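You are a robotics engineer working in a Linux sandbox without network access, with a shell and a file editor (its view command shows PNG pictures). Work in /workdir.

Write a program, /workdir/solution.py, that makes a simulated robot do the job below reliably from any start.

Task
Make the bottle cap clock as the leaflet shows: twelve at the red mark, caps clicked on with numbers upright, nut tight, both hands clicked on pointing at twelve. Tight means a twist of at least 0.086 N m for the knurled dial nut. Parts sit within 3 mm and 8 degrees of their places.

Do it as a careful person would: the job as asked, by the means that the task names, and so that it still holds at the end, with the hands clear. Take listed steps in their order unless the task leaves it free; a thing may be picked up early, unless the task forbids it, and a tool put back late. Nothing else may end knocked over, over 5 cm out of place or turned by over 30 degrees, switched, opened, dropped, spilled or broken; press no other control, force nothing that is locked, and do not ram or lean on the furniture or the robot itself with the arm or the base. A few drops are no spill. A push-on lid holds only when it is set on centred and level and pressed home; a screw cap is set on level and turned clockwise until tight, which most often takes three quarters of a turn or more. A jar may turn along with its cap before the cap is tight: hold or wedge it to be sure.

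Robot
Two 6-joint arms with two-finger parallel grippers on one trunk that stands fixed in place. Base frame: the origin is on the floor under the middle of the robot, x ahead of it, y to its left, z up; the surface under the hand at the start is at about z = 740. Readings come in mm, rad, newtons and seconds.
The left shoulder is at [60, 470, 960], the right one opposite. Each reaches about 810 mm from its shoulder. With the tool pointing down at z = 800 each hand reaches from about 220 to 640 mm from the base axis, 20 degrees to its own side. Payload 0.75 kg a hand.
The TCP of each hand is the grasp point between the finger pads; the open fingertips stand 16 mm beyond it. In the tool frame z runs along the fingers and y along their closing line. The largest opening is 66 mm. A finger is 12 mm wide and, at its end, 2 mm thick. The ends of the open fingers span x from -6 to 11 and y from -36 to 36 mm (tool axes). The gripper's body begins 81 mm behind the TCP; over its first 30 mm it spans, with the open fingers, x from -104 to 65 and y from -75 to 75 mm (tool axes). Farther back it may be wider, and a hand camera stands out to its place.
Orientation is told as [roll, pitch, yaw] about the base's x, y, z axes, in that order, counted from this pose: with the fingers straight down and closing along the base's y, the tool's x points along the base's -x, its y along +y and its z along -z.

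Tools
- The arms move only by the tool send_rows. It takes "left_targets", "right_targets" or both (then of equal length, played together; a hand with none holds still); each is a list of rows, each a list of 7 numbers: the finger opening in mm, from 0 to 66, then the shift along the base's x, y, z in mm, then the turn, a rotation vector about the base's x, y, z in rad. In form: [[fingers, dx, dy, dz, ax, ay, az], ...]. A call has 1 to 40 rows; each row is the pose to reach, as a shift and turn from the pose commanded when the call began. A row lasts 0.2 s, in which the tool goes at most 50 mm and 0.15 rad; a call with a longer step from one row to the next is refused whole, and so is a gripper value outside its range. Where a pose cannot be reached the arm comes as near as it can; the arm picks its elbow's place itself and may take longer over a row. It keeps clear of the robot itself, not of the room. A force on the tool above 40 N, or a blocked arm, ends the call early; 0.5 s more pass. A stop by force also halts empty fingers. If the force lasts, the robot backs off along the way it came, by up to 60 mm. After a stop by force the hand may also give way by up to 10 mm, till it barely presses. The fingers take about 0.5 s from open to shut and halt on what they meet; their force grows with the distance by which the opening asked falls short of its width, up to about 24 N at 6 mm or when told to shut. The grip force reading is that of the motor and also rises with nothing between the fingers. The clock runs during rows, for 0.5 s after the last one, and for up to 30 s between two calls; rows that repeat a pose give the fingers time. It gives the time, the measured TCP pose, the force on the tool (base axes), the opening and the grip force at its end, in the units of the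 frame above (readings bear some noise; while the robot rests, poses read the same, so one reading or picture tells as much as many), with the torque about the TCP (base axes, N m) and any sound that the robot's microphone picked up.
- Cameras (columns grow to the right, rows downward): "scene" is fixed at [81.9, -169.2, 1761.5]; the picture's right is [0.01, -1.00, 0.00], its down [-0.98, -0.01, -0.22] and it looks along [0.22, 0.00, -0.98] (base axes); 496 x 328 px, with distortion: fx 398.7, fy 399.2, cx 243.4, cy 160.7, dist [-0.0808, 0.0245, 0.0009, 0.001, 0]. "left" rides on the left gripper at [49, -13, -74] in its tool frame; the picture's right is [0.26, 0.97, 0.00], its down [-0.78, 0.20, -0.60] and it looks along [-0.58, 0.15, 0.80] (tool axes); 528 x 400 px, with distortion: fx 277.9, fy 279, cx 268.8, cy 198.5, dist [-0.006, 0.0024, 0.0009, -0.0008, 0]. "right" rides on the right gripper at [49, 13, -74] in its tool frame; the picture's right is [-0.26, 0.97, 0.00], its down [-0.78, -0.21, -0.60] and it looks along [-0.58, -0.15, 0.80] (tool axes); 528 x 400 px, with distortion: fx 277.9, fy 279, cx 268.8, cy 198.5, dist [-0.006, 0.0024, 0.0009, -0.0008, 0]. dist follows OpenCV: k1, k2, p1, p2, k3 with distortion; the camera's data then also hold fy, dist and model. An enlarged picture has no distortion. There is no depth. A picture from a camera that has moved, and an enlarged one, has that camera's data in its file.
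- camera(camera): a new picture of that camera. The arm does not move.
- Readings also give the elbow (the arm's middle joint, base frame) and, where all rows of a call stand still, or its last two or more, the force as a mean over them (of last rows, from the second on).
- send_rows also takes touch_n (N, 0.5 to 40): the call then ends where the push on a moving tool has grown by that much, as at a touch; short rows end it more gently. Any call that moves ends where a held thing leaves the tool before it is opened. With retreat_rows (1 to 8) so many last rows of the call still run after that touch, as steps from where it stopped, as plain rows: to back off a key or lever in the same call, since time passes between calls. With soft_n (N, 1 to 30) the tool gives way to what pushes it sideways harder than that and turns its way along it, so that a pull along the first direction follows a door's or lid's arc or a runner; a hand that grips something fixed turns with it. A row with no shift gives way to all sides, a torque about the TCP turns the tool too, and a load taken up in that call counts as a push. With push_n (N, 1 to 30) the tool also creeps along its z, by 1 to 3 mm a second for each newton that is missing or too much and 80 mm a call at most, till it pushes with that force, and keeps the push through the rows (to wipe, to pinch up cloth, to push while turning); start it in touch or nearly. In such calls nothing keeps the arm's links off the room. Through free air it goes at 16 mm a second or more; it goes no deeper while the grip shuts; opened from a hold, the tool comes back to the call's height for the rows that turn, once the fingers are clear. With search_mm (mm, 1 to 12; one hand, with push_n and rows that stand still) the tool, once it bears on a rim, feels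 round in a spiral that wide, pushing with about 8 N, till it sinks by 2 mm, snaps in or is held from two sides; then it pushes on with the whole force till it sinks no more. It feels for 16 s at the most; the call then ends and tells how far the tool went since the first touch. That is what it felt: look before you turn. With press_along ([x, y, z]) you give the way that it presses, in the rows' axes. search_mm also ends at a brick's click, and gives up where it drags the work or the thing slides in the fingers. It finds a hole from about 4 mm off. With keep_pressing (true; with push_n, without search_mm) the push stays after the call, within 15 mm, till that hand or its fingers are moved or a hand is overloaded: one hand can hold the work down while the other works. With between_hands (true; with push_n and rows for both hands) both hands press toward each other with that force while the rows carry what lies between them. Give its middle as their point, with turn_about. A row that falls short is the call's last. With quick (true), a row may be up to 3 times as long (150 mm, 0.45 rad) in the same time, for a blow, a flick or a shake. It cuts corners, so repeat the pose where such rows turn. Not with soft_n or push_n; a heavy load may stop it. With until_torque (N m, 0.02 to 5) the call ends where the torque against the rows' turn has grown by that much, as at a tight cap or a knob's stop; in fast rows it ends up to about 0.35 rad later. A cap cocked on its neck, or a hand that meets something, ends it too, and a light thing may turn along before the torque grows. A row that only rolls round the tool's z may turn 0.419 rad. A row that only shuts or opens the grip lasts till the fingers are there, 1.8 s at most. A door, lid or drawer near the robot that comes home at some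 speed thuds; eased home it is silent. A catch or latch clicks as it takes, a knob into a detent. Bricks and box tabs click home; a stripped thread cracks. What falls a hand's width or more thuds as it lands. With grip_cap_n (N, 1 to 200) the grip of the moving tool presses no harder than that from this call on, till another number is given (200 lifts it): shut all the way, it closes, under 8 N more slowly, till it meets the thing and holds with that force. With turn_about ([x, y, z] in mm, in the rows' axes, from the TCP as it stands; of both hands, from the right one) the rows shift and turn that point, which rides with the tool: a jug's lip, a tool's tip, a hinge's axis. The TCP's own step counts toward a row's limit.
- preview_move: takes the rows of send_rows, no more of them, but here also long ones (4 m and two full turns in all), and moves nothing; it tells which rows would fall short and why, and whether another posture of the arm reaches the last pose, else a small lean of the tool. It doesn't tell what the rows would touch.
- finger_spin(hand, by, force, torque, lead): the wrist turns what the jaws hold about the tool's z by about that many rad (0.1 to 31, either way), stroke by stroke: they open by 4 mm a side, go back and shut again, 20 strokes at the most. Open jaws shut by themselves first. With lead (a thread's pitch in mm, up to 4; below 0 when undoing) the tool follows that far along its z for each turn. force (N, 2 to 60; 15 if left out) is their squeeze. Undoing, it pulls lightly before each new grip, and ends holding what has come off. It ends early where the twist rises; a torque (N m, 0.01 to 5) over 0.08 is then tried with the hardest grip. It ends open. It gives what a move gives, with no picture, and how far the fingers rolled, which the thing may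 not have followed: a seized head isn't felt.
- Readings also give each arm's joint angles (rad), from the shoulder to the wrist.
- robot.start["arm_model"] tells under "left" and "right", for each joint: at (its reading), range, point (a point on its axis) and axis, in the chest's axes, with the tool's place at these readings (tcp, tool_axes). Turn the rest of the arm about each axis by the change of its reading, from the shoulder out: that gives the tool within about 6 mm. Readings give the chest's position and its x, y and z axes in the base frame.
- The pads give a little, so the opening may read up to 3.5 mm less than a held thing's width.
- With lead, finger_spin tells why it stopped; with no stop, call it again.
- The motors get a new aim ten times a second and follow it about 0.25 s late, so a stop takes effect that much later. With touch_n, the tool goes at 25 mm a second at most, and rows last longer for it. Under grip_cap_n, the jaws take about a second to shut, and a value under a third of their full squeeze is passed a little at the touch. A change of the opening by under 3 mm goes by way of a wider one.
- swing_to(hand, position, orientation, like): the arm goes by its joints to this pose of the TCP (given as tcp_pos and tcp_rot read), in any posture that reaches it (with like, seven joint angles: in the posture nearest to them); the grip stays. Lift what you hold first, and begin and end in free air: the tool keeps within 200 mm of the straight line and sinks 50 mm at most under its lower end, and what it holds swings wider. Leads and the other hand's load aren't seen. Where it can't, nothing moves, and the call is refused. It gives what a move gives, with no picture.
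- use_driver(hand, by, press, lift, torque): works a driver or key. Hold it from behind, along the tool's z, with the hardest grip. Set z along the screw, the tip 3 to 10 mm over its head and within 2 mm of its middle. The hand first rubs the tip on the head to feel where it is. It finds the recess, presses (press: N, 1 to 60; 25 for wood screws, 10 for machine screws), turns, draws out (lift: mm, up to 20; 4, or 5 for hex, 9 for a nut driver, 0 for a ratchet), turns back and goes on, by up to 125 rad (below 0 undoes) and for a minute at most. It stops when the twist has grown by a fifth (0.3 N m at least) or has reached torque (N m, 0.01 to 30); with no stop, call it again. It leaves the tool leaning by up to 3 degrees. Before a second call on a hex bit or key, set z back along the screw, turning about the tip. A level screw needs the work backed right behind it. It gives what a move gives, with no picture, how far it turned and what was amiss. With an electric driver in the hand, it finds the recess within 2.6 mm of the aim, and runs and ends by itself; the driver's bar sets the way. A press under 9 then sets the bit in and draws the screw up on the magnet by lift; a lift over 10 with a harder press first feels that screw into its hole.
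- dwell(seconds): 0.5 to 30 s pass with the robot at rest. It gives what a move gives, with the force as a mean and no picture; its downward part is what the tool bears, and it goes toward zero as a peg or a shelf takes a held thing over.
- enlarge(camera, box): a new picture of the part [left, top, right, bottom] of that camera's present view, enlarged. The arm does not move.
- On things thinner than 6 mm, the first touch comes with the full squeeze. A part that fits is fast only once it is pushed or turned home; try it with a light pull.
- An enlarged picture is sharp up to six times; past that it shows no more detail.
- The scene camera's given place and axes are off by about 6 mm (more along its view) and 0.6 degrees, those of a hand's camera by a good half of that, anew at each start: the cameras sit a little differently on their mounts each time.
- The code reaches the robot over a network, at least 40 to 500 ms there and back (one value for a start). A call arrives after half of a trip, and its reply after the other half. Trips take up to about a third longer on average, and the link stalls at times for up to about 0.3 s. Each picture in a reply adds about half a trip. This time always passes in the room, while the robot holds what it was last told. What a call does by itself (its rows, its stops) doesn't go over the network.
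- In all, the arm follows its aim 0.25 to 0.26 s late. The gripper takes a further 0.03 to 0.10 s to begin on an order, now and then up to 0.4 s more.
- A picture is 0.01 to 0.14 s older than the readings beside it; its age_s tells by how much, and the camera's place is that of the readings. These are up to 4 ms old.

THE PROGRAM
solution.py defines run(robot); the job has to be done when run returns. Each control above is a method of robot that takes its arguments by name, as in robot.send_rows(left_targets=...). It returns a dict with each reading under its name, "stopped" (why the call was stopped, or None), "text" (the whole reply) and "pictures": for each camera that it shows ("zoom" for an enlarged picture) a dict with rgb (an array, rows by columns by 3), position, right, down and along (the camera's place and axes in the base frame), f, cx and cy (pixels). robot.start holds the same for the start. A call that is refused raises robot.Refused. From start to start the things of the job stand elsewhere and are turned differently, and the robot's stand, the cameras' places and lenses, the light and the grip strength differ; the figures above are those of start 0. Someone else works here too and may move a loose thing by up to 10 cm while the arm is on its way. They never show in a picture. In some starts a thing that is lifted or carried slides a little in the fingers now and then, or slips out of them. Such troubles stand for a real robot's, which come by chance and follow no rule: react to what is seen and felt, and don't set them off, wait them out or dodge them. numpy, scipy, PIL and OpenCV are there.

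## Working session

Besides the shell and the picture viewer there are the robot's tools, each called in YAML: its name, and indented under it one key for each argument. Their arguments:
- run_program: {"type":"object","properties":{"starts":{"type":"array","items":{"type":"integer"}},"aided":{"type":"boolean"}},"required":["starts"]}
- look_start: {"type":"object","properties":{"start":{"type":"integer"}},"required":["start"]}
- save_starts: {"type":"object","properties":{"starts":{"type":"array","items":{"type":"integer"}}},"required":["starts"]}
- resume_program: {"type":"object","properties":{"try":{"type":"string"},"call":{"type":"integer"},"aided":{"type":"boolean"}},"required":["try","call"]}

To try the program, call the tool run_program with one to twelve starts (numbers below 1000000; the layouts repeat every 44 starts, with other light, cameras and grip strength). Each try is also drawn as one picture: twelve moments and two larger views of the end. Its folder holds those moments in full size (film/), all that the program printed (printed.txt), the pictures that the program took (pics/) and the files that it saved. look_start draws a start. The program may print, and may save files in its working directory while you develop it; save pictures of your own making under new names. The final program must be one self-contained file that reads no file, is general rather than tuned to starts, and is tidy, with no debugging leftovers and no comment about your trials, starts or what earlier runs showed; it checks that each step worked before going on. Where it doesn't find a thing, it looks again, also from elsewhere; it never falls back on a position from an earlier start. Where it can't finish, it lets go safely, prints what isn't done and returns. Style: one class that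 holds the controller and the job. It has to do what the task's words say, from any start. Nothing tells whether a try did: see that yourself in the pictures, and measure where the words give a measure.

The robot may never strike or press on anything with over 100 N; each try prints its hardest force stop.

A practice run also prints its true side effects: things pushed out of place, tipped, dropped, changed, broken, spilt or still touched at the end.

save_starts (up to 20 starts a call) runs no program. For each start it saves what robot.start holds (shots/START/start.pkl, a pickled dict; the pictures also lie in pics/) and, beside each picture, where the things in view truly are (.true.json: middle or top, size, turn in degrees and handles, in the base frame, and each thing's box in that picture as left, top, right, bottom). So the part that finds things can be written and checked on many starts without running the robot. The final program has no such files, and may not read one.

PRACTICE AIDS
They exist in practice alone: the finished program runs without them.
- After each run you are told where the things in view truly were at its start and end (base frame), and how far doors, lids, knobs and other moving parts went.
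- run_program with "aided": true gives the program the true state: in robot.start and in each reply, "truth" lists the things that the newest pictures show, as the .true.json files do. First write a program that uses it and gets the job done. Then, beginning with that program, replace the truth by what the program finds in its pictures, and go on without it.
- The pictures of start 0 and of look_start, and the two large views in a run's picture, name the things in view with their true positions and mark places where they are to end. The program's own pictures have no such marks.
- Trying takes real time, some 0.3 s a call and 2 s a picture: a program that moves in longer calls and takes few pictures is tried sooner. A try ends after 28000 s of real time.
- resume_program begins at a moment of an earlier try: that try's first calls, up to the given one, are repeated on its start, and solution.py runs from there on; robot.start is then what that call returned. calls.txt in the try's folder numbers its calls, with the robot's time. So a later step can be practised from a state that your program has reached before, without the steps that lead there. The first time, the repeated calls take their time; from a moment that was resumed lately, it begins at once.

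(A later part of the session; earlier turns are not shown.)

```bash
cd /workdir && cat src/50_ctl.py
```

```text
# ------------------------------------------------------- controller and job

FIRST_LOOK = (440, -50, 775)                             # where the dial's face is looked for first
STIFFNESS = np.array([240, 240, 240, 70, 80, 40]) * 1e3  # N mm per rad
SAG = 2500 / STIFFNESS                                   # rad per unit of weight_on_joints
DEAD_BAND = np.array([5, 10, 6, 3.5, 3, 4.5]) * 1e-3     # friction, as an angle of the command
ROW_SHIFT, ROW_TURN = 45.0, 0.14
CLEAR = 40                                               # height over the face for moving about
VIEW_POINT = np.array([-14.0, 0, 105])                   # well in sight, in the tool's frame

EASY_REACH, UPRIGHT_REACH = 645, 570                     # from a shoulder, leaning a little or not at all
DIAL_LEEWAY = 85                                         # how far the dial may be drawn from its place
STAND_GAP = 125                                          # from its middle to what its feet must not meet
MAT, POST_TOP = -26, -12.5                               # the mat and a waiting part's top, from the face
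MEETING = (400, 0, 960)                                  # where one hand passes a cap to the other
PRESS_OPENING = 9                                        # fingertips this far apart clear the pin
NUT_POINT = np.array([3, 0, TOUCH_Z])                    # the nut's axis between the fingertips
STROKE = 2.6                                             # the wrist rolls this far to either side
TIGHT, NUT_TWIST = 0.086, 0.125                          # N m: what is asked for, and what is aimed at
NUT_RISE = 0.24                                          # N m more for each rad past its seat
LIKENESS = {"cap": 0.6, "washer": 0.58, "nut": 0.58, "hand": 0.45}  # a match worth a closer look

# The estimate holds 18 errors an arm (joint zeros, sag under weight, camera mount) and the dial.
ARM_ERRORS = np.array([0.035] * 6 + [0.001, 0.01, 0.02, 0.02, 0.02, 0.001] + [4] * 3 + [0.006] * 3)
DIAL, DIAL_PLACE = slice(36, 40), [36, 37, 39]


class Setback(Exception):
    """A step did not work out; it may be tried again after a new look."""


class ClockBuilder:
    def __init__(self, robot):
        self.robot = robot
        start = robot.start
        self.arms = [make_arm(name, start["arm_model"][name], np.array(start["chest position"]))
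                     for name in ("left", "right")]
        self.estimate = np.r_[np.zeros(36), FIRST_LOOK, 0]
        self.covariance = np.diag(np.r_[ARM_ERRORS, ARM_ERRORS, 100, 100, 3, 1] ** 2)
        self.parts = make_parts()
        self.pin = new_part("dial's pin", "pin", 1.7, 6, 5, 21.5 * UP, (0, 0, 0))
        self.in_work, self.surveys = self.parts[0], 0
        self.dial_known, self.drawn, self.nearest_x = False, np.zeros(2), None
        self.take_readings(start)
        for index, arm in enumerate(self.arms):
            arm.errors = slice(18 * index, 18 * index + 18)
            arm.lens = make_view(start["pictures"][arm.name])
            arm.command = forward(arm, arm.q)[0]
            arm.nominal_mount = invert(arm.command) @ arm.lens.pose
            arm.bias, arm.band = np.zeros(6), DEAD_BAND.copy()
            arm.opening, arm.in_step, arm.parked, arm.calibrated, arm.sights = 66.0, False, False, False, []
            arm.part = arm.held = arm.taken_from = None

    # ---- readings and the arms' true poses

    def take_readings(self, reply):
        """Sharpens the noisy joint angles with the tool's pose, and listens for a part's click."""
        self.reply = reply
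        for line in reply.get("text", "").splitlines():
            if line.startswith("heard") and ("snap" in line or "pop" in line):
                self.in_work.clicked = line.rfind("snap") > line.rfind("pop")
        for arm in self.arms:
            q = np.array(reply[f"{arm.name}_joint angles"])[TURNING_JOINTS] * arm.signs
            tool = forward(arm, q)[0]
            rotation = Rotation.from_euler("xyz", reply[f"{arm.name}_tcp_rot"]).as_matrix() @ TOOL_DOWN
            weights = np.array([10] * 3 + [1500] * 3)
            error = np.r_[reply[f"{arm.name}_tcp_pos"] - tool[:3, 3], turn_vector(rotation @ tool[:3, :3].T)]
            slope = jacobian(arm, q) * weights[:, None]
            arm.q = q + np.linalg.solve(slope.T @ slope + 1e6 * np.eye(6), slope.T @ (error * weights))
            arm.width = reply[f"{arm.name}_gripper_width"]
        return reply

    def joint_errors(self, arm, q, estimate=None):
        errors = (self.estimate if estimate is None else estimate)[arm.errors]
        return errors[:6] + errors[6:12] * weight_on_joints(arm, q)

    def tool(self, arm, q=None, estimate=None):
        """Where the tool truly is at these joint readings."""
        q = arm.q if q is None else q
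        return forward(arm, q + self.joint_errors(arm, q, estimate))[0]

    def mount(self, arm, estimate=None):
        """The camera's pose in the tool's frame."""
        return arm.nominal_mount @ nudge((self.estimate if estimate is None else estimate)[arm.errors][12:])

    def dial(self, estimate=None):
        x, y, z, yaw = (self.estimate if estimate is None else estimate)[DIAL]
        return pose([x, y, z], about_z(yaw))

    def joints_for(self, arm, tool):
        """The joint readings at which the tool truly has this pose, or None."""
        q = backward(arm, tool)
        return None if q is None else q - self.joint_errors(arm, q)

    def strain(self, arm, tool):
        """How near a pose is to the arm's limits: 0 is at ease, from 1 on it is not to be used."""
        q = self.joints_for(arm, tool)
        if q is None:
            return np.inf
        return max(0, (q[1] - 0.95) / 0.17, (0.9 - q[2]) / 0.35, (q[2] - 2.3) / 0.3, (0.55 - q[4]) / 0.3,
                   (q[4] - 1.8) / 0.3, (abs(q[3]) - 0.8) / 0.6, (abs(q[5]) - 2.2) / 0.6)

    def learn(self, misfit, noise):
        """Corrects the estimate so that `misfit`, a function of it, comes to zero."""
        x = self.estimate
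        for _ in range(3):
            error, slope = slopes(misfit, x, 1e-5)
            gain = self.covariance @ slope.T @ np.linalg.inv(slope @ self.covariance @ slope.T + noise)
            x = self.estimate - gain @ (error + slope @ (self.estimate - x))
        self.estimate = x
        self.covariance = self.covariance - gain @ slope @ self.covariance

    # ---- moving

    def aim(self, arm, q):
        """The joint command that holds the arm at these readings against its weight."""
        return q + arm.bias - SAG * weight_on_joints(arm, q)

    def load(self, arm, force, point):
        """How far the joint commands must lie beyond a contact to press on it with a force."""
        return jacobian(arm, arm.q, point)[:3].T @ force / STIFFNESS

    def send(self, arm, commands, opening=None, **options):
        """Plays joint commands, one a row; steps that are too long are split."""
        if opening is not None:
            arm.opening = float(np.clip(opening, 0, 66))
        poses, last = [], arm.command
        for q in commands:
            goal = forward(arm, np.clip(q, arm.limits[:, 0] + 0.005, arm.limits[:, 1] - 0.005))[0]
            step = np.r_[goal[:3, 3] - last[:3, 3], turn_vector(goal[:3, :3] @ last[:3, :3].T)]
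            count = int(max(size(step[:3]) / ROW_SHIFT, size(step[3:]) / ROW_TURN)) + 1
            poses += [pose(last[:3, 3] + step[:3] * k / count, turn(step[3:] * k / count) @ last[:3, :3])
                      for k in range(1, count + 1)]
            last = goal
        for first in range(0, len(poses), 40):
            batch = poses[first:first + 40]
            rows = [[arm.opening, *(goal[:3, 3] - arm.command[:3, 3]).tolist(),
                     *turn_vector(goal[:3, :3] @ arm.command[:3, :3].T).tolist()] for goal in batch]
            reply = self.take_readings(self.robot.send_rows(**{f"{arm.name}_targets": rows}, **options))
            arm.command = batch[-1]
            if reply["stopped"] or "out of reach" in reply["text"]:
                self.lose_step(arm)
                raise Setback(reply["stopped"] or f"the {arm.name} arm fell short")
            if arm.part and not self.holds(arm):
                raise Setback(f"the {arm.part.name} is no longer between the fingers")

    def holds(self, arm):
        return arm.part is not None and arm.width > arm.part.radius

    def lose_step(self, arm):
        """Notes that the robot has changed the arm's command by itself."""
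        arm.command, arm.in_step = forward(arm, self.aim(arm, arm.q))[0], False

    def get_in_step(self, arm):
        """Gives the arm an absolute command, so that the shifts of later rows are exact. In free air."""
        arm.bias[:] = 0
        tool = forward(arm, self.aim(arm, arm.q))[0]
        like = np.zeros(7)
        like[TURNING_JOINTS] = arm.q * arm.signs
        angles = Rotation.from_matrix(tool[:3, :3] @ TOOL_DOWN).as_euler("xyz")
        with suppress(self.robot.Refused):
            self.take_readings(self.robot.swing_to(hand=arm.name, position=tool[:3, 3].tolist(),
                                                   orientation=angles.tolist(), like=like.tolist()))
            arm.command, arm.in_step = tool, True

    def path(self, arm, goals, speed):
        """Joint readings along straight lines through tool poses, one a row, easing in and out."""
        path = [arm.q]
        for goal in goals:
            first, last = path[-1], self.joints_for(arm, goal)
            if last is None:
                raise Setback(f"the {arm.name} arm cannot reach {goal[:3, 3].round()}")
            start = self.tool(arm, first)[:3, 3]
            count = int(max(size(goal[:3, 3] - start) / (0.2 * speed), np.abs(last - first).max() / 0.1)) + 2
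            for share in np.arange(1, count + 1) / count:
                share -= 0.5 * np.sin(2 * np.pi * share) / (2 * np.pi)
                q = first + (last - first) * share
                on_line = self.joints_for(arm, pose(start + (goal[:3, 3] - start) * share, self.tool(arm, q)[:3, :3]))
                path.append(q if on_line is None or np.abs(on_line - q).max() > 0.5 else on_line)
        return np.array(path[1:])

    def follow(self, arm, path, opening=None, free=True):
        """Follows joint readings, leading each joint by its friction; in free air it learns from the miss."""
        start = arm.q
        steps = np.diff(np.vstack([start, path]), axis=0)
        lead = np.clip(steps * len(path) / 0.0015, -1, 1)
        commands = [self.aim(arm, q) + way * arm.band for q, way in zip(path, lead)]
        self.send(arm, commands + [commands[-1], self.aim(arm, path[-1])], opening)
        if free:
            miss, travel = path[-1] - arm.q, np.abs(path[-1] - start)
            stuck = np.abs(arm.q - start) < 0.0007
            miss = np.clip(miss + stuck * lead[-1] * 0.0015, -0.012, 0.012) * (travel > 0.0012)
            arm.bias += miss * np.where(travel > 0.03, 0.5, 0.3)
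            arm.band = np.clip(arm.band + 0.15 * miss * lead[-1], 0.3 * DEAD_BAND, 2.2 * DEAD_BAND)

    def glide(self, arm, *goals, speed=150, opening=None, free=True):
        self.follow(arm, self.path(arm, goals, speed), opening, free)

    def lifted(self, tool):
        """A tool pose raised, if need be, so that the fingertips pass over the clock."""
        return raised(tool, max(0, self.dial()[2, 3] + CLEAR - apply(tool, TIP)[2]))

    def travel(self, arm, goal, opening=None):
        """Goes up, across and down to a tool pose, after the other arm has made room."""
        for other in self.arms:
            if other is not arm and not other.parked:
                self.park(other)
        self.rise(arm)
        arm.parked = False
        over = self.lifted(goal)
        self.glide(arm, *([over, goal] if over[2, 3] > goal[2, 3] + 1 else [goal]), opening=opening)

    def rise(self, arm):
        tool = self.tool(arm)
        if self.lifted(tool)[2, 3] > tool[2, 3] + 4:
            self.glide(arm, self.lifted(tool), speed=80, free=False)
        if not arm.in_step:
            self.get_in_step(arm)

    def park(self, arm):
        self.rise(arm)
        self.glide(arm, tool_pose([340, 400 * arm.side, 920], 0, 0, TIP))
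        arm.parked = True

    def settle(self, arm, goal, point, across, upward, axes=np.eye(3)):
        """Brings a point of the tool within `across` and `upward` of where a tool pose has it, as far as may be.

        The shoulder and elbow move in coarse jerks, so the wrist alone does the last millimetres.
        """
        into_axes = np.kron(np.eye(2), axes.T)
        for _ in range(12):
            twist = turn_vector(goal[:3, :3] @ self.tool(arm)[:3, :3].T)
            error = into_axes @ np.r_[-self.gap(arm, goal, point), twist]
            coarse = abs(error[2]) > upward or size(error[:2]) > 3 or size(error[3:5]) > 0.025
            if not coarse and size(error[:2]) < across and abs(error[5]) < 0.02:
                return
            weights = np.array([1, 1, 1 if coarse else 0.1, 60, 60, 60])
            moving = np.array([coarse] * 3 + [True] * 3)
            for _ in range(2):
                slope = into_axes @ jacobian(arm, arm.q, point) * weights[:, None] * moving
                step = np.linalg.solve(slope.T @ slope + 400 * np.eye(6), slope.T @ (error * weights))
                moving &= np.abs(step) > [0.002, 0.001, 0.003, 0.0005, 0.0005, 0.008]
            self.follow(arm, np.array([arm.q + step * moving]))
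        debug('  unsettled', self.gap(arm, goal, point))

    def gap(self, arm, goal, point):
        """How far a point of the tool is from where a tool pose has it."""
        return apply(self.tool(arm), point) - apply(goal, point)

    def set_fingers(self, arm, opening, down=0):
        """Opens or shuts the fingers, bearing down with a force meanwhile."""
        rows = 3 + int(abs(opening - arm.width) / 45)
        self.send(arm, [self.aim(arm, arm.q) + self.load(arm, -down * UP, TIP)] * rows, opening)

    # ---- looking

    def look(self, arm, points=None, margin=0):
        """A picture of the hand's camera, enlarged to some points and a margin if they are given."""
        if points is None:
            picture = self.robot.camera(camera=arm.name)["pictures"][arm.name]
        else:
            points = apply(invert(self.tool(arm) @ self.mount(arm)), points)
            pixels, shape = project(arm.lens, points), arm.lens.shape
            span = np.ptp(pixels, axis=0) + 2 * margin * arm.lens.focal / max(points[:, 2].min(), 20)
            half = np.clip((span / shape).max(), 1 / 6, 1) * shape / 2
            middle = np.clip((pixels.min(0) + pixels.max(0)) / 2, half, shape - half)
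            box = np.round(np.r_[middle - half, middle + half]).astype(int).tolist()
            picture = self.robot.enlarge(camera=arm.name, box=box)["pictures"]["zoom"]
        view = make_view(picture)
        q = backward(arm, view.pose @ invert(arm.nominal_mount))
        if q is not None and np.abs(q - arm.q).max() < 0.05:
            arm.q = q
        view.q = arm.q
        hide_fingers(view, self.mount(arm), arm.width)
        return view

    def camera(self, arm, view, estimate=None):
        """Where the hand's camera truly was for a picture."""
        return self.tool(arm, view.q, estimate) @ self.mount(arm, estimate)

    def learn_from_fingers(self, arm):
        """Finds where the camera sits on the hand from its own fingertips. Over the bright dial."""
        view = self.look(arm, apply(self.tool(arm), [TIP]), arm.width / 2 + 6)
        view.hidden *= 0
        edge = finger_edge(arm.width)
        fit = fit_outline(view, invert(self.mount(arm)), lambda eye: [edge], [3, 3, 3, 1e-3, 1e-3, 1e-3],
                          (30, 16, 8, 4, 2, 2), TIP)
        if fit.share < 0.6:
            return False
        seen = apply(fit.frame, TIP)
        self.learn(lambda estimate: apply(self.mount(arm, estimate), seen) - TIP, np.eye(3) * 0.25 ** 2)
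        return True

    def dial_misfit(self, arm, view, frame, estimate=None):
        """How far the dial of the estimate lies from a frame fitted in a picture, near the fingertips."""
        pivot = apply(invert(frame) @ invert(self.mount(arm)), TIP)
        gap = invert(frame) @ invert(self.camera(arm, view, estimate)) @ self.dial(estimate)
        return np.r_[apply(gap, pivot) - pivot, turn_vector(gap[:3, :3])]

    def see_dial(self, arm):
        """Fits the dial in a new picture and learns from it. Gives its pose as seen from here, or None."""
        view = self.look(arm)
        if arm.part:
            hide(view, apply(invert(self.mount(arm)) @ arm.held, 1.1 * hull_of(arm.part)))
        bare = [part.hour for part in self.parts if part.hour and not part.done]
        expected = invert(self.camera(arm, view)) @ self.dial()
        pivot = apply(invert(self.dial()) @ self.tool(arm), TIP)
        spread, least = ([4, 4, 0.5, 0.004, 0.004, 0.03], 30) if arm.calibrated else ([5, 5, 5, 0.03, 0.03, 0.03], 60)
        fit = self.dial_known and fit_outline(view, expected, dial_outline(bare), spread, (10, 8, 6, 4, 3, 2, 2), pivot)
        if not (fit and is_dial(fit, least)):
            if fit: debug('dial?', fit.counts, view=view, arm=arm, fit=fit)
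            under = invert(self.camera(arm, view)) @ pose([*apply(self.tool(arm), VIEW_POINT)[:2], self.dial()[2, 3]])
            tilts = [(0, 0)] if arm.calibrated else product((0, 0.06, -0.06, 0.12, -0.12), (0, 0.08, -0.08))
            fit = seek_dial(view, [nudge([0, 0, 0, *tilt, 0]) @ under for tilt in tilts], bare)
            if fit is None:
                debug('no dial', view=view, arm=arm)
                return None

        def misfit(estimate):
            return self.dial_misfit(arm, view, fit.frame, estimate)

        if arm.calibrated:
            self.covariance[DIAL_PLACE, DIAL_PLACE] += 0.7 ** 2, 0.7 ** 2, 0.004 ** 2
        noise = np.diag(np.array([0.4] * 3 + [0.002] * 3) ** 2) * max(1, 250 / fit.hits)
        error, slope = slopes(misfit, self.estimate, 1e-5)
        surprise = error @ np.linalg.solve(slope @ self.covariance @ slope.T + noise, error)
        if surprise > 25 or self.covariance[DIAL, DIAL][0, 0] > 50 ** 2:
            debug('dial moved', (self.camera(arm, view) @ fit.frame)[:3, 3] - self.dial()[:3, 3], np.degrees(yaw_of(self.camera(arm, view) @ fit.frame)), fit.counts)
            self.shift_dial(self.camera(arm, view) @ fit.frame)
        self.learn(misfit, noise)
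        self.dial_known = True
        if not arm.calibrated:
            arm.sights.append((view, fit.frame))
        return self.camera(arm, view) @ fit.frame


    def shift_dial(self, where):
        """Takes a new pose of the dial into the estimate, together with the loose parts that lie on it."""
        before = self.dial()
        riding = [part for part in self.parts if part.pose is not None and self.is_on_dial(part.pose)]
        self.estimate[DIAL_PLACE] = *where[:2, 3], yaw_of(where)
        self.covariance[DIAL_PLACE, DIAL_PLACE] += 100 ** 2, 100 ** 2, 1
        for part in riding:
            part.pose = self.dial() @ invert(before) @ part.pose

    def is_on_dial(self, where):
        offset = where[:3, 3] - self.dial()[:3, 3]
        return size(offset[:2]) < DIAL_RADIUS and offset[2] > -5
```

```bash
cd /workdir && sed -n 1,300p src/60_job.py
```

```text
    # ---- finding the dial and the parts

    def go_to_view(self, place, turn_by=0, arms=None):
        """Takes the arm that is most at ease to where it overlooks a place. None if neither can."""
        views = []
        for arm in arms or self.arms:
            away = place - arm.shoulder
            for lean in (-0.3, -0.1, 0.1, 0.3):
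                goal = tool_pose(place, np.arctan2(away[1], away[0]) + turn_by * (lean < 0.2), lean, VIEW_POINT)
                views.append((self.strain(arm, goal), lean + size(away) / 1000, goal, arm))
        strain, _, goal, arm = min(views, key=lambda view: view[0] + view[1])
        if strain > 1:
            return None
        self.travel(arm, goal, opening=None if arm.part else 66)
        return arm

    def find_dial(self, arms=None):
        """Overlooks the dial where it was, or else seeks it all over the table. Gives the arm that has seen it."""
        last = self.dial()[:3, 3]
        spots = [np.array([x, y, last[2]]) for x in (330, 440, 540) for y in (-300, -170, -50, 70, 200)]
        for spot in [last] + sorted(spots, key=lambda spot: size(spot - last)):
            for turn_by in (0, 1):
                arm = self.go_to_view(spot, turn_by, arms)
                if arm and self.see_dial(arm) is not None:
                    return arm
        raise Setback("the dial is nowhere to be seen")

    def calibrate(self, arm):
        """Learns an arm's errors from pictures of the dial in many postures."""
        before = self.estimate.copy(), self.covariance.copy()
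        for least in (7, 6, 5, 4):
            self.estimate, self.covariance = before[0].copy(), before[1].copy()
            arm.sights, fingers_seen, self.dial_known = [], 0, False
            self.find_dial([arm])
            away = (self.dial()[:3, 3] - arm.shoulder) * [1, 1, 0]
            heading = np.arctan2(away[1], away[0])
            for turn_by, lean, back, height in ((0, 0, 30, 90), (-1.3, 0, 20, 80), (1.3, 0, 20, 80), (0, 0.5, 50, 70),
                                                (0.6, 0.5, 40, 60), (-0.6, 0.5, 40, 60), (2.2 * arm.side, 0, 40, 70),
                                                (0, -0.2, 70, 70), (0, 0.2, 0, 60), (0, 0, 30, 45)):
                goals = [tool_pose(self.dial()[:3, 3] - away / size(away) * (back + more) + UP * height,
                                   heading + turn_by, lean, TIP) for more in range(0, 180, 20)]
                goal = next((goal for goal in goals if self.strain(arm, goal) < 1), None)
                if goal is not None:
                    self.travel(arm, goal, opening=40)
                    if turn_by == 0 and lean == 0 or not fingers_seen:
                        fingers_seen += self.learn_from_fingers(arm)
                    self.see_dial(arm)
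            misfits = [size(self.dial_misfit(arm, *sight)[:3]) for sight in arm.sights]
            debug('calibrated', arm.name, fingers_seen, np.round(misfits, 1), self.estimate[DIAL])
            if fingers_seen and len(misfits) >= least and max(misfits) < 2:
                arm.calibrated, arm.sights = True, []
                return
        raise Setback(f"the {arm.name} arm's pictures of the dial do not agree")

    def survey(self, parts, near=None):
        """Looks over the table, nearest to a place first, until it has seen these parts. Each time from another side."""
        middle, turn_by = self.dial()[:3, 3], (0, 1.2, -1.2)[self.surveys % 3]
        views = [(middle + [x, y, POST_TOP], turn_by) for xs in ((-5, -75), (60, -130))
                 for y in (240, -230, -310, 320, 130, -130, 0) for x in xs]
        if near is not None:
            views.sort(key=lambda view: size(view[0][:2] - near[:2]))
            views[:0] = [(np.array([*near[:2], middle[2]]), angle) for angle in (0, 1.2, -1.2)]
        for spot, angle in views:
            if arm := self.go_to_view(spot, angle):
                self.identify(arm, spot)
                debug('survey', arm.name, spot, [part.name for part in parts if part.pose is None])
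            if all(part.pose is not None for part in parts):
                return
        self.surveys += 1

    def identify(self, arm, spot):
        """Enlarges whatever looks like a missing part in the hand's picture, and notes the parts it finds."""
        view = self.look(arm)
        debug(None, view=view, arm=arm)
        camera, dial = self.camera(arm, view), self.dial()[:3, 3]
        missing = [part for part in self.parts if not part.done and part.pose is None]
        for (kind, colour), one in {(part.kind, part.colour): part for part in missing}.items():
            alike = [part for part in self.parts if not part.done and (part.kind, part.colour) == (kind, colour)]
            least = LIKENESS[kind] - 0.12 * (one.lost_at is not None)
            for on_dial in (False, True):
                level = pose([*spot[:2], dial[2] + (one.height if on_dial else POST_TOP)])
                for frame in spot_part(view, one, invert(camera) @ level, 170, 8, least):
                    guess = camera @ frame
                    past_rim = size(guess[:2, 3] - dial[:2]) - DIAL_RADIUS
                    if (past_rim < 5 if on_dial else past_rim > -15) and any(
                            part.pose is None for part in alike) and not self.is_taken(guess, colour):
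                        self.read_part(arm, alike, guess)

    def is_taken(self, guess, colour):
        """Whether a part of this colour is known to lie at a place."""
        places = [self.place_of(part) for part in self.parts if part.colour == colour and (part.hour or not part.done)]
        return any(size(place[:2, 3] - guess[:2, 3]) < 12 for place in places if place is not None)

    def place_of(self, part):
        return self.dial() @ part.seat if part.done else part.pose

    def read_part(self, arm, alike, guess):
        """Tells from an enlarged picture which of some like parts lies at a place, if any.

        One that went missing may lie aslant, and a cap may lie overturned.
        """
        part = alike[0]
        view = self.look(arm, apply(guess, hull_of(part)), 14 if part.kind == "hand" else 7)
        camera = self.camera(arm, view)
        frame, reach, turned, ways = invert(camera) @ guess, 6, np.pi, [np.eye(4)]
        lost = [part for part in alike if part.pose is None and part.lost_at is not None]
        if part.kind == "hand":
            middle = hull_of(part)[:, 0].max() - 20
            reach, turned, ways = 16, 0.15, [np.eye(4), pose([middle, 0, 0], about_z(np.pi))]
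        rounds = [(alike, ways), (lost, [way @ tilt for way in ways for tilt in TILTS])]
        if part.hour:
            rounds.append((lost, [tilt @ FLIP for tilt in [np.eye(4)] + TILTS]))
        for parts, ways in rounds:
            spreads = [(3, 5, 0.1 if part.hour or part.lost_at is not None else 0.005) for part in parts]
            fits = [(fit, part) for part, spread in zip(parts, spreads) for way in ways
                    if (fit := seek_part(view, part, frame @ way, reach, turned, spread))]
            if fits:
                fit, part = max(fits, key=lambda entry: entry[0].share)
                self.note(part, camera @ fit.frame)
                debug('found', part.name, part.pose[:3, 3], lean_of(part.pose), view=view, arm=arm, part=part, fit=fit, expected=guess)
                return
        debug(None, view=view, arm=arm, part=part, expected=guess)

    def note(self, part, seen):
        """Notes where a part lies: level if it is nearly so, and on the dial or the mat if it is nearly there."""
        side = upper_side(seen)
        top = seen @ side
        if lean_of(top) < 0.1:
            top = pose(top[:3, 3], about_z(yaw_of(top)))
            room = top[2, 3] - part.height - self.floor_under(top)
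            top = raised(top, -room if abs(room) < 3 or -5 < room < 0 else 0)
        part.pose = top @ side
        if part.stand is None and part.lost_at is None:
            part.stand = part.pose

    def lose(self, part, near):
        part.pose, part.lost_at = None, near

    def floor_under(self, where):
        """The height of the flat surface under a place: the dial's face or the mat."""
        return self.dial()[2, 3] + (0 if self.is_on_dial(where) else MAT)

    def see_part(self, arm, part, expected, reach, turned, spread):
        """A part's pose from an enlarged picture of where it is expected, or None."""
        view = self.look(arm, apply(expected, hull_of(part)), reach + 2)
        camera = self.camera(arm, view)
        frame = invert(camera) @ expected
        fit = fit_part(view, part, frame, spread)
        if fit is None or fit.share < 0.75:
            other = seek_part(view, part, frame, reach + 3, turned, (spread[0], 2 * spread[1], min(4 * spread[2], 0.2)))
            fit = other if fit is None or other and other.share > fit.share + 0.05 else fit
        debug(None, view=view, arm=arm, part=part, fit=fit, expected=expected)
        return fit and camera @ fit.frame

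    # ---- choosing grips

    def obstacles(self, but):
        """What stands on the table, as upright cylinders: x, y, radius and top."""
        x, y, z = self.dial()[:3, 3]
        mat = z + MAT if but.pose is None else min(z + MAT, but.pose[2, 3] - but.height)
        things = [(x, y, 1000, mat), (x, y, DIAL_RADIUS, z)] + [(x, y, 4, z + 21.5)] * (but.kind == "cap")
        for part in self.parts:
            if part.hour and part is not but:
                things.append((*apply(self.dial(), peg_place(part.hour))[:2], PEG_RADIUS, z + PEG_HEIGHT))
            if part is not but and self.place_of(part) is not None:
                things += cylinders_of(part, self.place_of(part), part.radius)
            if part.stand is not None and (part.pose is None or size(part.pose[:3, 3] - part.stand[:3, 3]) > 12):
                things += cylinders_of(part, raised(part.stand, -3), min(part.radius, 11))
        return np.array(things)

    def crowding(self, arm, tool, opening, things):
        """How hard a tool pose is: under 1 if the arm reaches it and nothing is in the way."""
        strain = max(self.strain(arm, tool), self.strain(arm, raised(tool, 25)))
        if strain >= 1:
            return strain
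        points = apply(tool, gripper_points(opening, self.mount(arm)))
        things = things[things[:, 3] > points[:, 2].min() + 1.5]
        gaps = np.maximum(np.linalg.norm(points[:, None, :2] - things[:, :2], axis=2) - things[:, 2],
                          points[:, 2:] - things[:, 3])
        return max(strain, (5 - gaps.min(initial=5)) / 4)

    def grip_depth(self, part):
        """How far down the fingertips take a part as it lies, and whether they then touch what it lies on."""
        top = part.pose @ upper_side(part.pose)
        room = max(top[2, 3] - self.floor_under(top) - 8 * lean_of(top), part.height)
        depth = 4.5 if is_overturned(part.pose) else part.depth
        return min(depth, room), room < depth + 1

    def plan(self, part, targets, most_lean=0.6, pressing=False):
        """The easiest arm, grip and target for carrying a part. None if there is none.

        `targets` are pairs of a cost and a pose, the cheapest first.
        """
        things, side, best = self.obstacles(part), upper_side(part.pose), (np.inf, None)
        depth, opening = (0, PRESS_OPENING) if pressing else (self.grip_depth(part)[0], 2 * part.radius + 9)
        headings = [(heading, 0) for heading in np.arange(24) * np.pi / 12]
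        if part.kind == "hand" and not pressing:
            headings = [(end + skew, 2 * abs(skew)) for end in (0, np.pi) for skew in (0, -0.15, 0.15, -0.3, 0.3)]
        leans = [lean for lean in (0, 0.15, -0.15, 0.3, -0.3, 0.4, 0.5, 0.6, 0.7, 0.8) if lean <= most_lean]
        for lean, arm, (heading, base) in product(leans, self.arms, headings):
            base += 1.5 * abs(lean) + 0.05 * abs(wrap(yaw_of(part.pose @ side) + heading + 0.5 * arm.side))
            if base + targets[0][0] >= best[0]:
                continue
            grip = side @ grip_for(depth, heading, lean)
            at_pick = self.crowding(arm, part.pose @ grip, opening, things)
            for cost, target in targets:
                if at_pick >= 1 or base + cost + at_pick >= best[0]:
                    break
                worst = max(at_pick, self.crowding(arm, raised(target @ grip, part.heights[-1]), opening, things))
                if worst < 1 and base + cost + worst < best[0]:
                    best = base + cost + worst, (arm, grip, target)
        return best[1]

    def lay_cost(self, where):
        """How unhandy a pose on the dial is: turned from twelve, or far from one of the arms."""
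        far = max(size(where[:2, 3] - arm.shoulder[:2]) for arm in self.arms)
        return 3 * abs(wrap(yaw_of(where) - yaw_of(self.dial()))) + far / 30

    def room_on_dial(self, part):
        """Poses in which a part can lie on the dial's face, each with its cost, the cheapest first."""
        others = [other.pose[:2, 3] for other in self.parts
                  if other is not part and not other.done and other.pose is not None]
        spots = [apply(self.dial(), peg_place(hour) * 0.48 + part.height * UP) for hour in range(2, 11)]
        places = [pose(spot, about_z(yaw_of(self.dial()) + angle)) for spot in spots
                  for angle in (0, 0.4, -0.4, 0.8, -0.8, 1.3, -1.3, 2, -2, np.pi)
                  if all(size(spot[:2] - other) > 45 for other in others)]
        return sorted(((self.lay_cost(place), place) for place in places), key=lambda entry: entry[0])

    def plan_meeting(self, giver, taker):
        """The pose in which one hand holds a cap out, and the tool pose in which the other takes it crosswise."""
        def unease(arm, tool):
            q = self.joints_for(arm, tool)
            return np.inf if q is None else max(abs(q[3]) / 2.9, abs(q[5]) / 2.7, 0.4 / max(q[4], 0.01), q[4] / 2.1,
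                                                q[1] / 1.15)

        closing = invert(giver.held)[:3, 1]
        meetings = []
        for tilt, roll, side in product((1.1, 1.3, 1.5), np.arange(12) * np.pi / 6, (0, np.pi)):
            place = pose(MEETING, turn([-taker.side * tilt, 0, 0]) @ about_z(roll))
            goal = place @ grip_for(8.4, np.arctan2(closing[1], closing[0]) + side, 0.35)
            meetings.append((max(unease(giver, place @ invert(giver.held)), unease(taker, goal)), place, goal))
        worst, place, goal = min(meetings, key=lambda meeting: meeting[0])
        debug('  meeting', worst, self.joints_for(giver, place @ invert(giver.held)), self.joints_for(taker, goal))
        if worst > 1:
            raise Setback("the hands cannot meet")
        return place, goal

    # ---- handling a part

    def approach(self, arm, part, grip, opening):
        """Brings the fingers round a part that lies at its pose, looking at it on the way."""
        self.travel(arm, drawn_back(part.pose, grip, 22), opening=max(opening + 12, 40))
        for height, reach in ((22, 8), (0, 2)):
            tilted = lean_of(part.pose @ upper_side(part.pose)) > 0.05
            seen = self.see_part(arm, part, part.pose, reach, 0.3, (2, 3 if height else 1, 0.1 if tilted else 0.02))
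            if seen is None and height:
                self.lose(part, part.pose[:3, 3])
                raise Setback(f"the {part.name} is not where it was")
            if seen is not None:
                debug('  seen', height, seen[:3, 3] - part.pose[:3, 3], lean_of(seen))
                tilt = lean_of(invert(part.pose) @ seen)
                self.note(part, seen)
                if tilt > 0.2:
                    raise Setback(f"the {part.name} has tipped")
            self.close_in(arm, part.pose, grip, opening if height else None, 1.2 if self.grip_depth(part)[1] else -0.2)
        debug('  at grip', self.gap(arm, part.pose @ grip, TIP))

    def close_in(self, arm, where, grip, opening, short):
        """Brings the tool to just short of a grip: from afar if an opening is given, else the last little way."""
        goal, axes = drawn_back(where, grip, short), where[:3, :3]
        if opening:
            self.glide(arm, drawn_back(where, grip, 10), opening=opening)
            self.settle(arm, drawn_back(where, grip, 10), TIP, 1.5, 2, axes)
            self.glide(arm, goal, speed=30)
        self.settle(arm, goal, TIP, *((1.5, 1.5) if opening else (0.7, 0.7)), axes)

    def grasp(self, arm, part, where, down=0):
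        """Shuts the fingers on a part that has a pose between them."""
        held = invert(self.tool(arm)) @ where
        self.set_fingers(arm, 0, down)
        debug('  width', arm.width)
        if not (-2.2 if part.hour else -3.6) < arm.width - 2 * part.radius < 1.5:
            raise Setback(f"the fingers did not close well on the {part.name}")
        arm.part, arm.held = part, held

    def pick(self, arm, part, grip):
        """Takes a part from where it lies. If it lies flat, the fingertips go right down to the surface."""
        self.approach(arm, part, grip, 2 * part.radius + 10)
        flat = self.grip_depth(part)[1]
        if flat:
            self.glide(arm, raised(part.pose @ grip, -1.2), speed=15, free=False)
            debug('  touch', self.gap(arm, part.pose @ grip, TIP))
        self.grasp(arm, part, part.pose, 4 * flat)
        arm.taken_from, part.pose, part.presses = part.pose, None, 0

    def see_held(self, arm):
        """Measures anew how the part lies between the fingers. False if it cannot be made out."""
        part, before = arm.part, arm.held
        spread = (1.5, 1, 0.05) if part.hour else (1.5, 0.3, 0.02)
        seen = self.see_part(arm, part, self.tool(arm) @ before, 3, 0.4, spread)
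```

```bash
cd /workdir && sed -n 301,583p src/60_job.py
```

```text
        if seen is not None:
            arm.held = invert(self.tool(arm)) @ seen
        debug('  held', arm.width, seen is not None, (invert(before) @ arm.held)[:3, 3], turn_vector((invert(before) @ arm.held)[:3, :3]) * 57.3)
        return seen is not None

    def line_up(self, arm, target):
        """Brings the held part just over a pose in the dial's frame. Gives the tool's pose for setting it there."""
        part = arm.part
        for _ in range(4):
            goal, seen = self.dial() @ target @ invert(arm.held), False
            if self.crowding(arm, raised(goal, part.heights[-1]), 2 * part.radius + 7, self.obstacles(part)) > 1.3:
                raise Setback(f"the {part.name} cannot be brought to its place with this grip")
            self.travel(arm, raised(goal, part.heights[0] + 9))
            for across, upward in ((1.5, 1.5), (0.6 if part.hour else 0.3, 1.2)):
                dial = self.see_dial(arm)
                if dial is None or size(self.gap(arm, dial @ target @ invert(arm.held), TIP)[:2]) > 10:
                    self.find_dial([arm])
                    break
                debug('  dial', dial[:3, 3] - self.dial()[:3, 3])
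                seen |= self.see_held(arm)
                goal, point = dial @ target @ invert(arm.held), apply(arm.held, -UP * part.height)
                self.settle(arm, raised(goal, part.heights[0] + 2.5), point, across, upward)
            else:
                debug('  hover', self.gap(arm, goal, point))
                if not seen:
                    raise Setback(f"the {part.name} lies askew between the fingers")
                return goal, point
        raise Setback("the dial cannot be made out from close by")

    def sink(self, arm, goal, point, enough, feel=False):
        """Lowers the tool lightly until it is `enough` over a pose or meets something. Gives the height left.

        With `feel` it seeks a way on where it is held up.
        """
        height, misses = self.gap(arm, goal, point)[2], 0
        while height > enough and misses <= (3 if feel else 1):
            if misses and feel:
                self.circle_round(arm, goal, point, 0.6 * misses)
            self.glide(arm, raised(goal, max(self.gap(arm, goal, point)[2] - 4, -1.5)), speed=15, free=False)
            before, height = height, self.gap(arm, goal, point)[2]
            misses = misses + 1 if height > before - 0.7 else 0
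            debug('   down', self.gap(arm, goal, point))
        return height

    def circle_round(self, arm, goal, point, radius):
        """Rubs a point of the tool round its goal with the wrist alone, bearing down lightly."""
        angles = np.arange(21) * np.pi / 4
        radii = radius * np.minimum(1, np.minimum(angles, angles[-1] - angles) / 2)
        shifts = np.c_[radii * np.cos(angles), radii * np.sin(angles)] - self.gap(arm, goal, point)[:2]
        slope = jacobian(arm, arm.q, point)
        steps = np.zeros((len(angles), 6))
        steps[:, 3:5] = np.linalg.solve(slope[:2, 3:5], shifts.T).T
        down = np.linalg.solve(slope, [0, 0, -3, 0, 0, 0])
        lead = np.clip(np.diff(steps, axis=0, prepend=0) / 0.001, -1, 1) + np.sign(down) * [0, 1, 1, 0, 0, 0]
        self.send(arm, self.aim(arm, arm.q) + down + steps + lead * arm.band)
        debug('   felt', radius, self.gap(arm, goal, point))

    def push(self, arm, part, goal, point, forces):
        """Presses down over a tool pose with ever more force, until the part is heard to click."""
        for force in forces:
            if part.clicked:
                return
            q = self.joints_for(arm, raised(goal, self.gap(arm, goal, point)[2]))
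            self.send(arm, [self.aim(arm, arm.q if q is None else q) + self.load(arm, -UP * force, point)] * 3)
            debug('   push', force, self.gap(arm, goal, point))

    def let_go(self, arm):
        """Opens the fingers without pulling at what they hold, and draws them up."""
        part, arm.part = arm.part, None
        part.pose, part.lost_at = self.tool(arm) @ arm.held, apply(self.tool(arm), TIP)
        self.set_fingers(arm, 2 * part.radius + 8, 2.5)
        self.glide(arm, raised(self.tool(arm), 24), speed=60, free=False)

    def set_down(self, arm, where):
        """Lays the held part on whatever is at a pose."""
        part = arm.part
        self.travel(arm, raised(where @ invert(arm.held), 12))
        self.see_held(arm)
        goal, point = where @ invert(arm.held), apply(arm.held, -UP * part.height / 2)
        self.settle(arm, raised(goal, 6), point, 1, 1.5)
        self.sink(arm, goal, point, 0.5)
        self.let_go(arm)
        self.note(part, pose([*part.pose[:2, 3], where[2, 3]], part.pose[:3, :3]))

    def lay_aside(self, arm):
        """Lays the held part down: a cap on the dial's face if there is room, else where it came from."""
        part, place = arm.part, arm.taken_from
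        if part.hour:
            with suppress(Setback):
                self.find_dial([arm])
                things, side = self.obstacles(part), FLIP if arm.held[2, 2] > 0 else np.eye(4)
                place = next((room @ side for _, room in self.room_on_dial(part)
                              if self.crowding(arm, raised(room @ side @ invert(arm.held), 4), 40, things) < 0.8), place)
        if self.holds(arm):
            self.set_down(arm, place)

    def put_on(self, arm, target):
        """Sets the held part onto its peg or the shaft. A clock hand is pushed home before it is let go."""
        part = arm.part
        for _ in range(3):
            goal, point = self.line_up(arm, target)
            part.clicked = False
            if self.sink(arm, goal, point, part.heights[-1], feel=not part.hour) < part.heights[1]:
                break
        else:
            raise Setback(f"the {part.name} does not go on")
        if part.kind == "hand":
            self.push(arm, part, goal, point, (5, 9, 13))
        self.let_go(arm)

    def press_home(self, part):
        """Presses on a part's top with the fingertips. Gives the arm."""
        plan = self.plan(part, [(0, part.pose)], 0.7, pressing=True)
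        if plan is None:
            self.bring_dial([part], urgent=True)
            raise Setback(f"no finger reaches the {part.name}")
        arm, grip, _ = plan
        goal, point = part.pose @ grip, invert(grip)[:3, 3]
        self.travel(arm, raised(goal, 14), opening=PRESS_OPENING)
        self.settle(arm, raised(goal, 9 if part.name == "hour hand" else 4), point, 0.7, 1.5)
        self.sink(arm, goal, point, 0.5)
        self.push(arm, part, goal, point, (8, 14, 20, 26))
        part.presses += 1
        self.glide(arm, raised(goal, 24), speed=60, free=False)
        self.set_fingers(arm, 44)
        return arm

    def misplacement(self, arm, part):
        """Sees where a part lies, and gives its pose relative to its seat. None if it is not near there."""
        height = part.pose[2, 3] - (self.dial() @ part.seat)[2, 3] if part.kind == "nut" else 0
        for turn_by in (0.5, -0.5, None):
            dial = self.see_dial(arm)
            if dial is not None:
                seen = self.see_part(arm, part, raised(dial @ part.seat, height), 4, 0.4, (2, 2, 0.04))
                if seen is not None:
                    error = invert(dial @ part.seat) @ seen
                    part.pose = self.dial() @ part.seat @ error
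                    debug('  result', error[:3, 3], turn_vector(error[:3, :3]) * 57.3, part.clicked)
                    return error
            if turn_by is not None:
                arm = self.go_to_view((self.dial() @ part.seat)[:3, 3] - 25 * UP, turn_by) or arm
        self.dial_known = False
        self.lose(part, (self.dial() @ part.seat)[:3, 3])
        return None

    def turn_over(self, cap):
        """One hand takes an overturned cap and holds it out to the other, which lays it down the right way up."""
        plan = self.plan(cap, [(0, cap.pose)])
        if plan is None:
            self.bring_dial([cap], urgent=True)
            raise Setback(f"no hand can take the overturned {cap.name}")
        giver, grip, _ = plan
        taker = next(arm for arm in self.arms if arm is not giver)
        debug('turn over', cap.name, giver.name)
        self.pick(giver, cap, grip)
        self.rise(giver)
        self.see_held(giver)
        place, goal = self.plan_meeting(giver, taker)
        self.glide(giver, raised(self.tool(giver), 70), place @ invert(giver.held))
        self.settle(giver, place @ invert(giver.held), TIP, 3, 3)
        taker.parked, grip = False, invert(place) @ goal
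        self.glide(taker, drawn_back(place, grip, 110), drawn_back(place, grip, 50), opening=56)
        seen = self.see_part(taker, cap, self.tool(giver) @ giver.held, 20, np.pi, (3, 6, 0.06))
        if seen is not None:
            grip = pose(rotation=about_z(-yaw_of(invert(place) @ seen))) @ grip
            self.glide(taker, drawn_back(seen, grip, 22), speed=60)
            seen = self.see_part(taker, cap, seen, 8, 0.3, (2, 3, 0.04))
        if seen is not None:
            self.close_in(taker, seen, grip, 42, 0)
            debug('  off', (self.tool(giver) @ giver.held)[:3, 3] - seen[:3, 3], self.gap(taker, seen @ grip, TIP))
            seen = self.see_part(taker, cap, seen, 3, 0.3, (2, 1, 0.02))
        if seen is None:
            raise Setback(f"the {cap.name} cannot be made out in the other hand")
        self.close_in(taker, seen, grip, None, 0)
        self.grasp(taker, cap, seen)
        taker.taken_from, giver.part = giver.taken_from @ FLIP, None
        self.back_off(giver)
        self.lay_aside(taker)

    def back_off(self, arm):
        """Opens an empty hand and draws it out from whatever is between its fingers."""
        self.set_fingers(arm, max(arm.width + 10, 30))
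        if size(self.tool(arm)[:3, 3] - MEETING) < 60:
            self.glide(arm, self.tool(arm) @ pose(-70 * UP), speed=60)
        self.rise(arm)

    def twist_on(self, arm, idle, step):
        """Turns the gripped nut through one stroke of the wrist. Gives the twist that it has taken.

        `idle` collects the torque readings of a nut that runs freely.
        """
        start, width = arm.q, arm.width
        middle = apply(forward(arm, start)[0], NUT_POINT)
        command = self.aim(arm, start) + self.load(arm, -6 * UP, NUT_POINT)
        q, twist, most = start, 0, 0
        while q[5] < STROKE - 0.01 and twist < NUT_TWIST:
            angle = min(STROKE - q[5], step if twist < 0.06 else max(0.06, (NUT_TWIST + 0.01 - twist) / NUT_RISE))
            rows, count = [], int(angle / 0.13) + 1
            for _ in range(count):
                last, q = q, q + [0, 0, 0, 0, 0, angle / count]
                drift = middle - apply(forward(arm, q)[0], NUT_POINT)
                q[3:5] += np.linalg.solve(jacobian(arm, q, NUT_POINT)[:2, 3:5], drift[:2])
                rows.append(command + q - start + np.clip((q - last) / 0.001, -1, 1) * arm.band)
            torques = []
            while not torques or len(torques) < 4 and torques[0] - np.median(idle) > 0.05:
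                self.send(arm, rows[-1:] if torques else rows + rows[-1:])
                torques.append(self.reply[f"{arm.name}_torque"][2])
            twist = np.mean(torques) - np.median(idle)
            most = max(most, twist if len(torques) > 1 else 0)
            idle.append(torques[0])
            debug('   twist', q[5], twist, arm.width, apply(forward(arm, arm.q)[0], NUT_POINT) - middle)
            if width - arm.width > 1.5 or size((apply(forward(arm, arm.q)[0], NUT_POINT) - middle)[:2]) > 2.5:
                break
        return most

    def tighten(self, nut):
        """Screws the nut down stroke by stroke, until it has taken the twist that makes it tight."""
        def grip(arm, roll):
            away = nut.pose[:3, 3] - arm.shoulder
            goal = tool_pose(nut.pose[:3, 3] - UP * nut.depth, np.arctan2(away[1], away[0]) - roll, 0, NUT_POINT)
            return invert(nut.pose) @ goal

        def strain(arm):
            return self.strain(arm, nut.pose @ grip(arm, 0))

        nut.pose = pose(nut.pose[:3, 3])
        self.bring_dial([nut], UPRIGHT_REACH, urgent=min(map(strain, self.arms)) > 1)
        arm = min(self.arms, key=strain)
        if strain(arm) > 1.2:
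            raise Setback("no hand can stand upright over the nut")
        self.approach(arm, nut, grip(arm, -STROKE), 29)
        idle, slips = [0.05], 0
        for stroke in range(24):
            height = nut.pose[2, 3] - (self.dial() @ nut.seat)[2, 3]
            if stroke > 9 and height > 4:
                nut.presses = 2
                raise Setback("the nut does not take the thread")
            self.set_fingers(arm, 0)
            if arm.width < 17:
                raise Setback("the fingers did not close well on the nut")
            twist = self.twist_on(arm, idle, 1.3 if height > 2.5 else 0.35)
            debug(' stroke', height, twist, np.median(idle))
            self.set_fingers(arm, 30, 2.5)
            slips += twist > TIGHT + 0.012
            if height < 2.2 and (twist >= NUT_TWIST or slips >= 3):
                self.dial_known = False
                self.rise(arm)
                return
            self.follow(arm, np.linspace(arm.q, np.r_[arm.q[:5], -STROKE], 8)[1:], free=False)
            seen = self.see_part(arm, nut, raised(nut.pose, -0.5), 4, 0, (2, 1, 0.01))
            if seen is None:
                raise Setback("the nut is not to be seen between the fingers")
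            self.estimate[DIAL_PLACE[:2]], nut.pose = seen[:2, 3], pose(seen[:3, 3])
            self.settle(arm, nut.pose @ grip(arm, -STROKE), NUT_POINT, 0.6, 0.9)
        raise Setback("the nut does not get tight")

    def move_dial(self, place):
        """Draws the dial by its pin to another place. False if no hand can."""
        pin = self.pin
        pin.pose = self.dial() @ pin.seat
        plan = self.plan(pin, [(0, pose([*place, pin.pose[2, 3]], pin.pose[:3, :3]))], 0.8)
        if plan is None:
            return False
        arm, grip, target = plan
        self.travel(arm, raised(pin.pose @ grip, 12), opening=24)
        dial = self.see_dial(arm)
        if dial is None or size(dial[:2, 3] - pin.pose[:2, 3]) > 15:
            raise Setback("the dial is not where it was")
        goal = pose(dial[:3, 3] - pin.pose[:3, 3] + pin.seat[:3, 3]) @ pin.pose @ grip
        self.glide(arm, goal, speed=40)
        self.settle(arm, goal, TIP, 1, 1)
        self.set_fingers(arm, 0)
        start = self.tool(arm)
        if arm.width > 0.5:
            self.glide(arm, pose(target[:3, 3] - pin.pose[:3, 3]) @ start, speed=25, free=False)
        debug('  dragged', arm.width, self.tool(arm)[:3, 3] - start[:3, 3])
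        self.drawn += self.gap(arm, start, TIP)[:2]
        self.shift_dial(pose(self.gap(arm, start, TIP)) @ self.dial())
        self.set_fingers(arm, 24)
        self.dial_known = False
        self.find_dial([arm])
        return True
```

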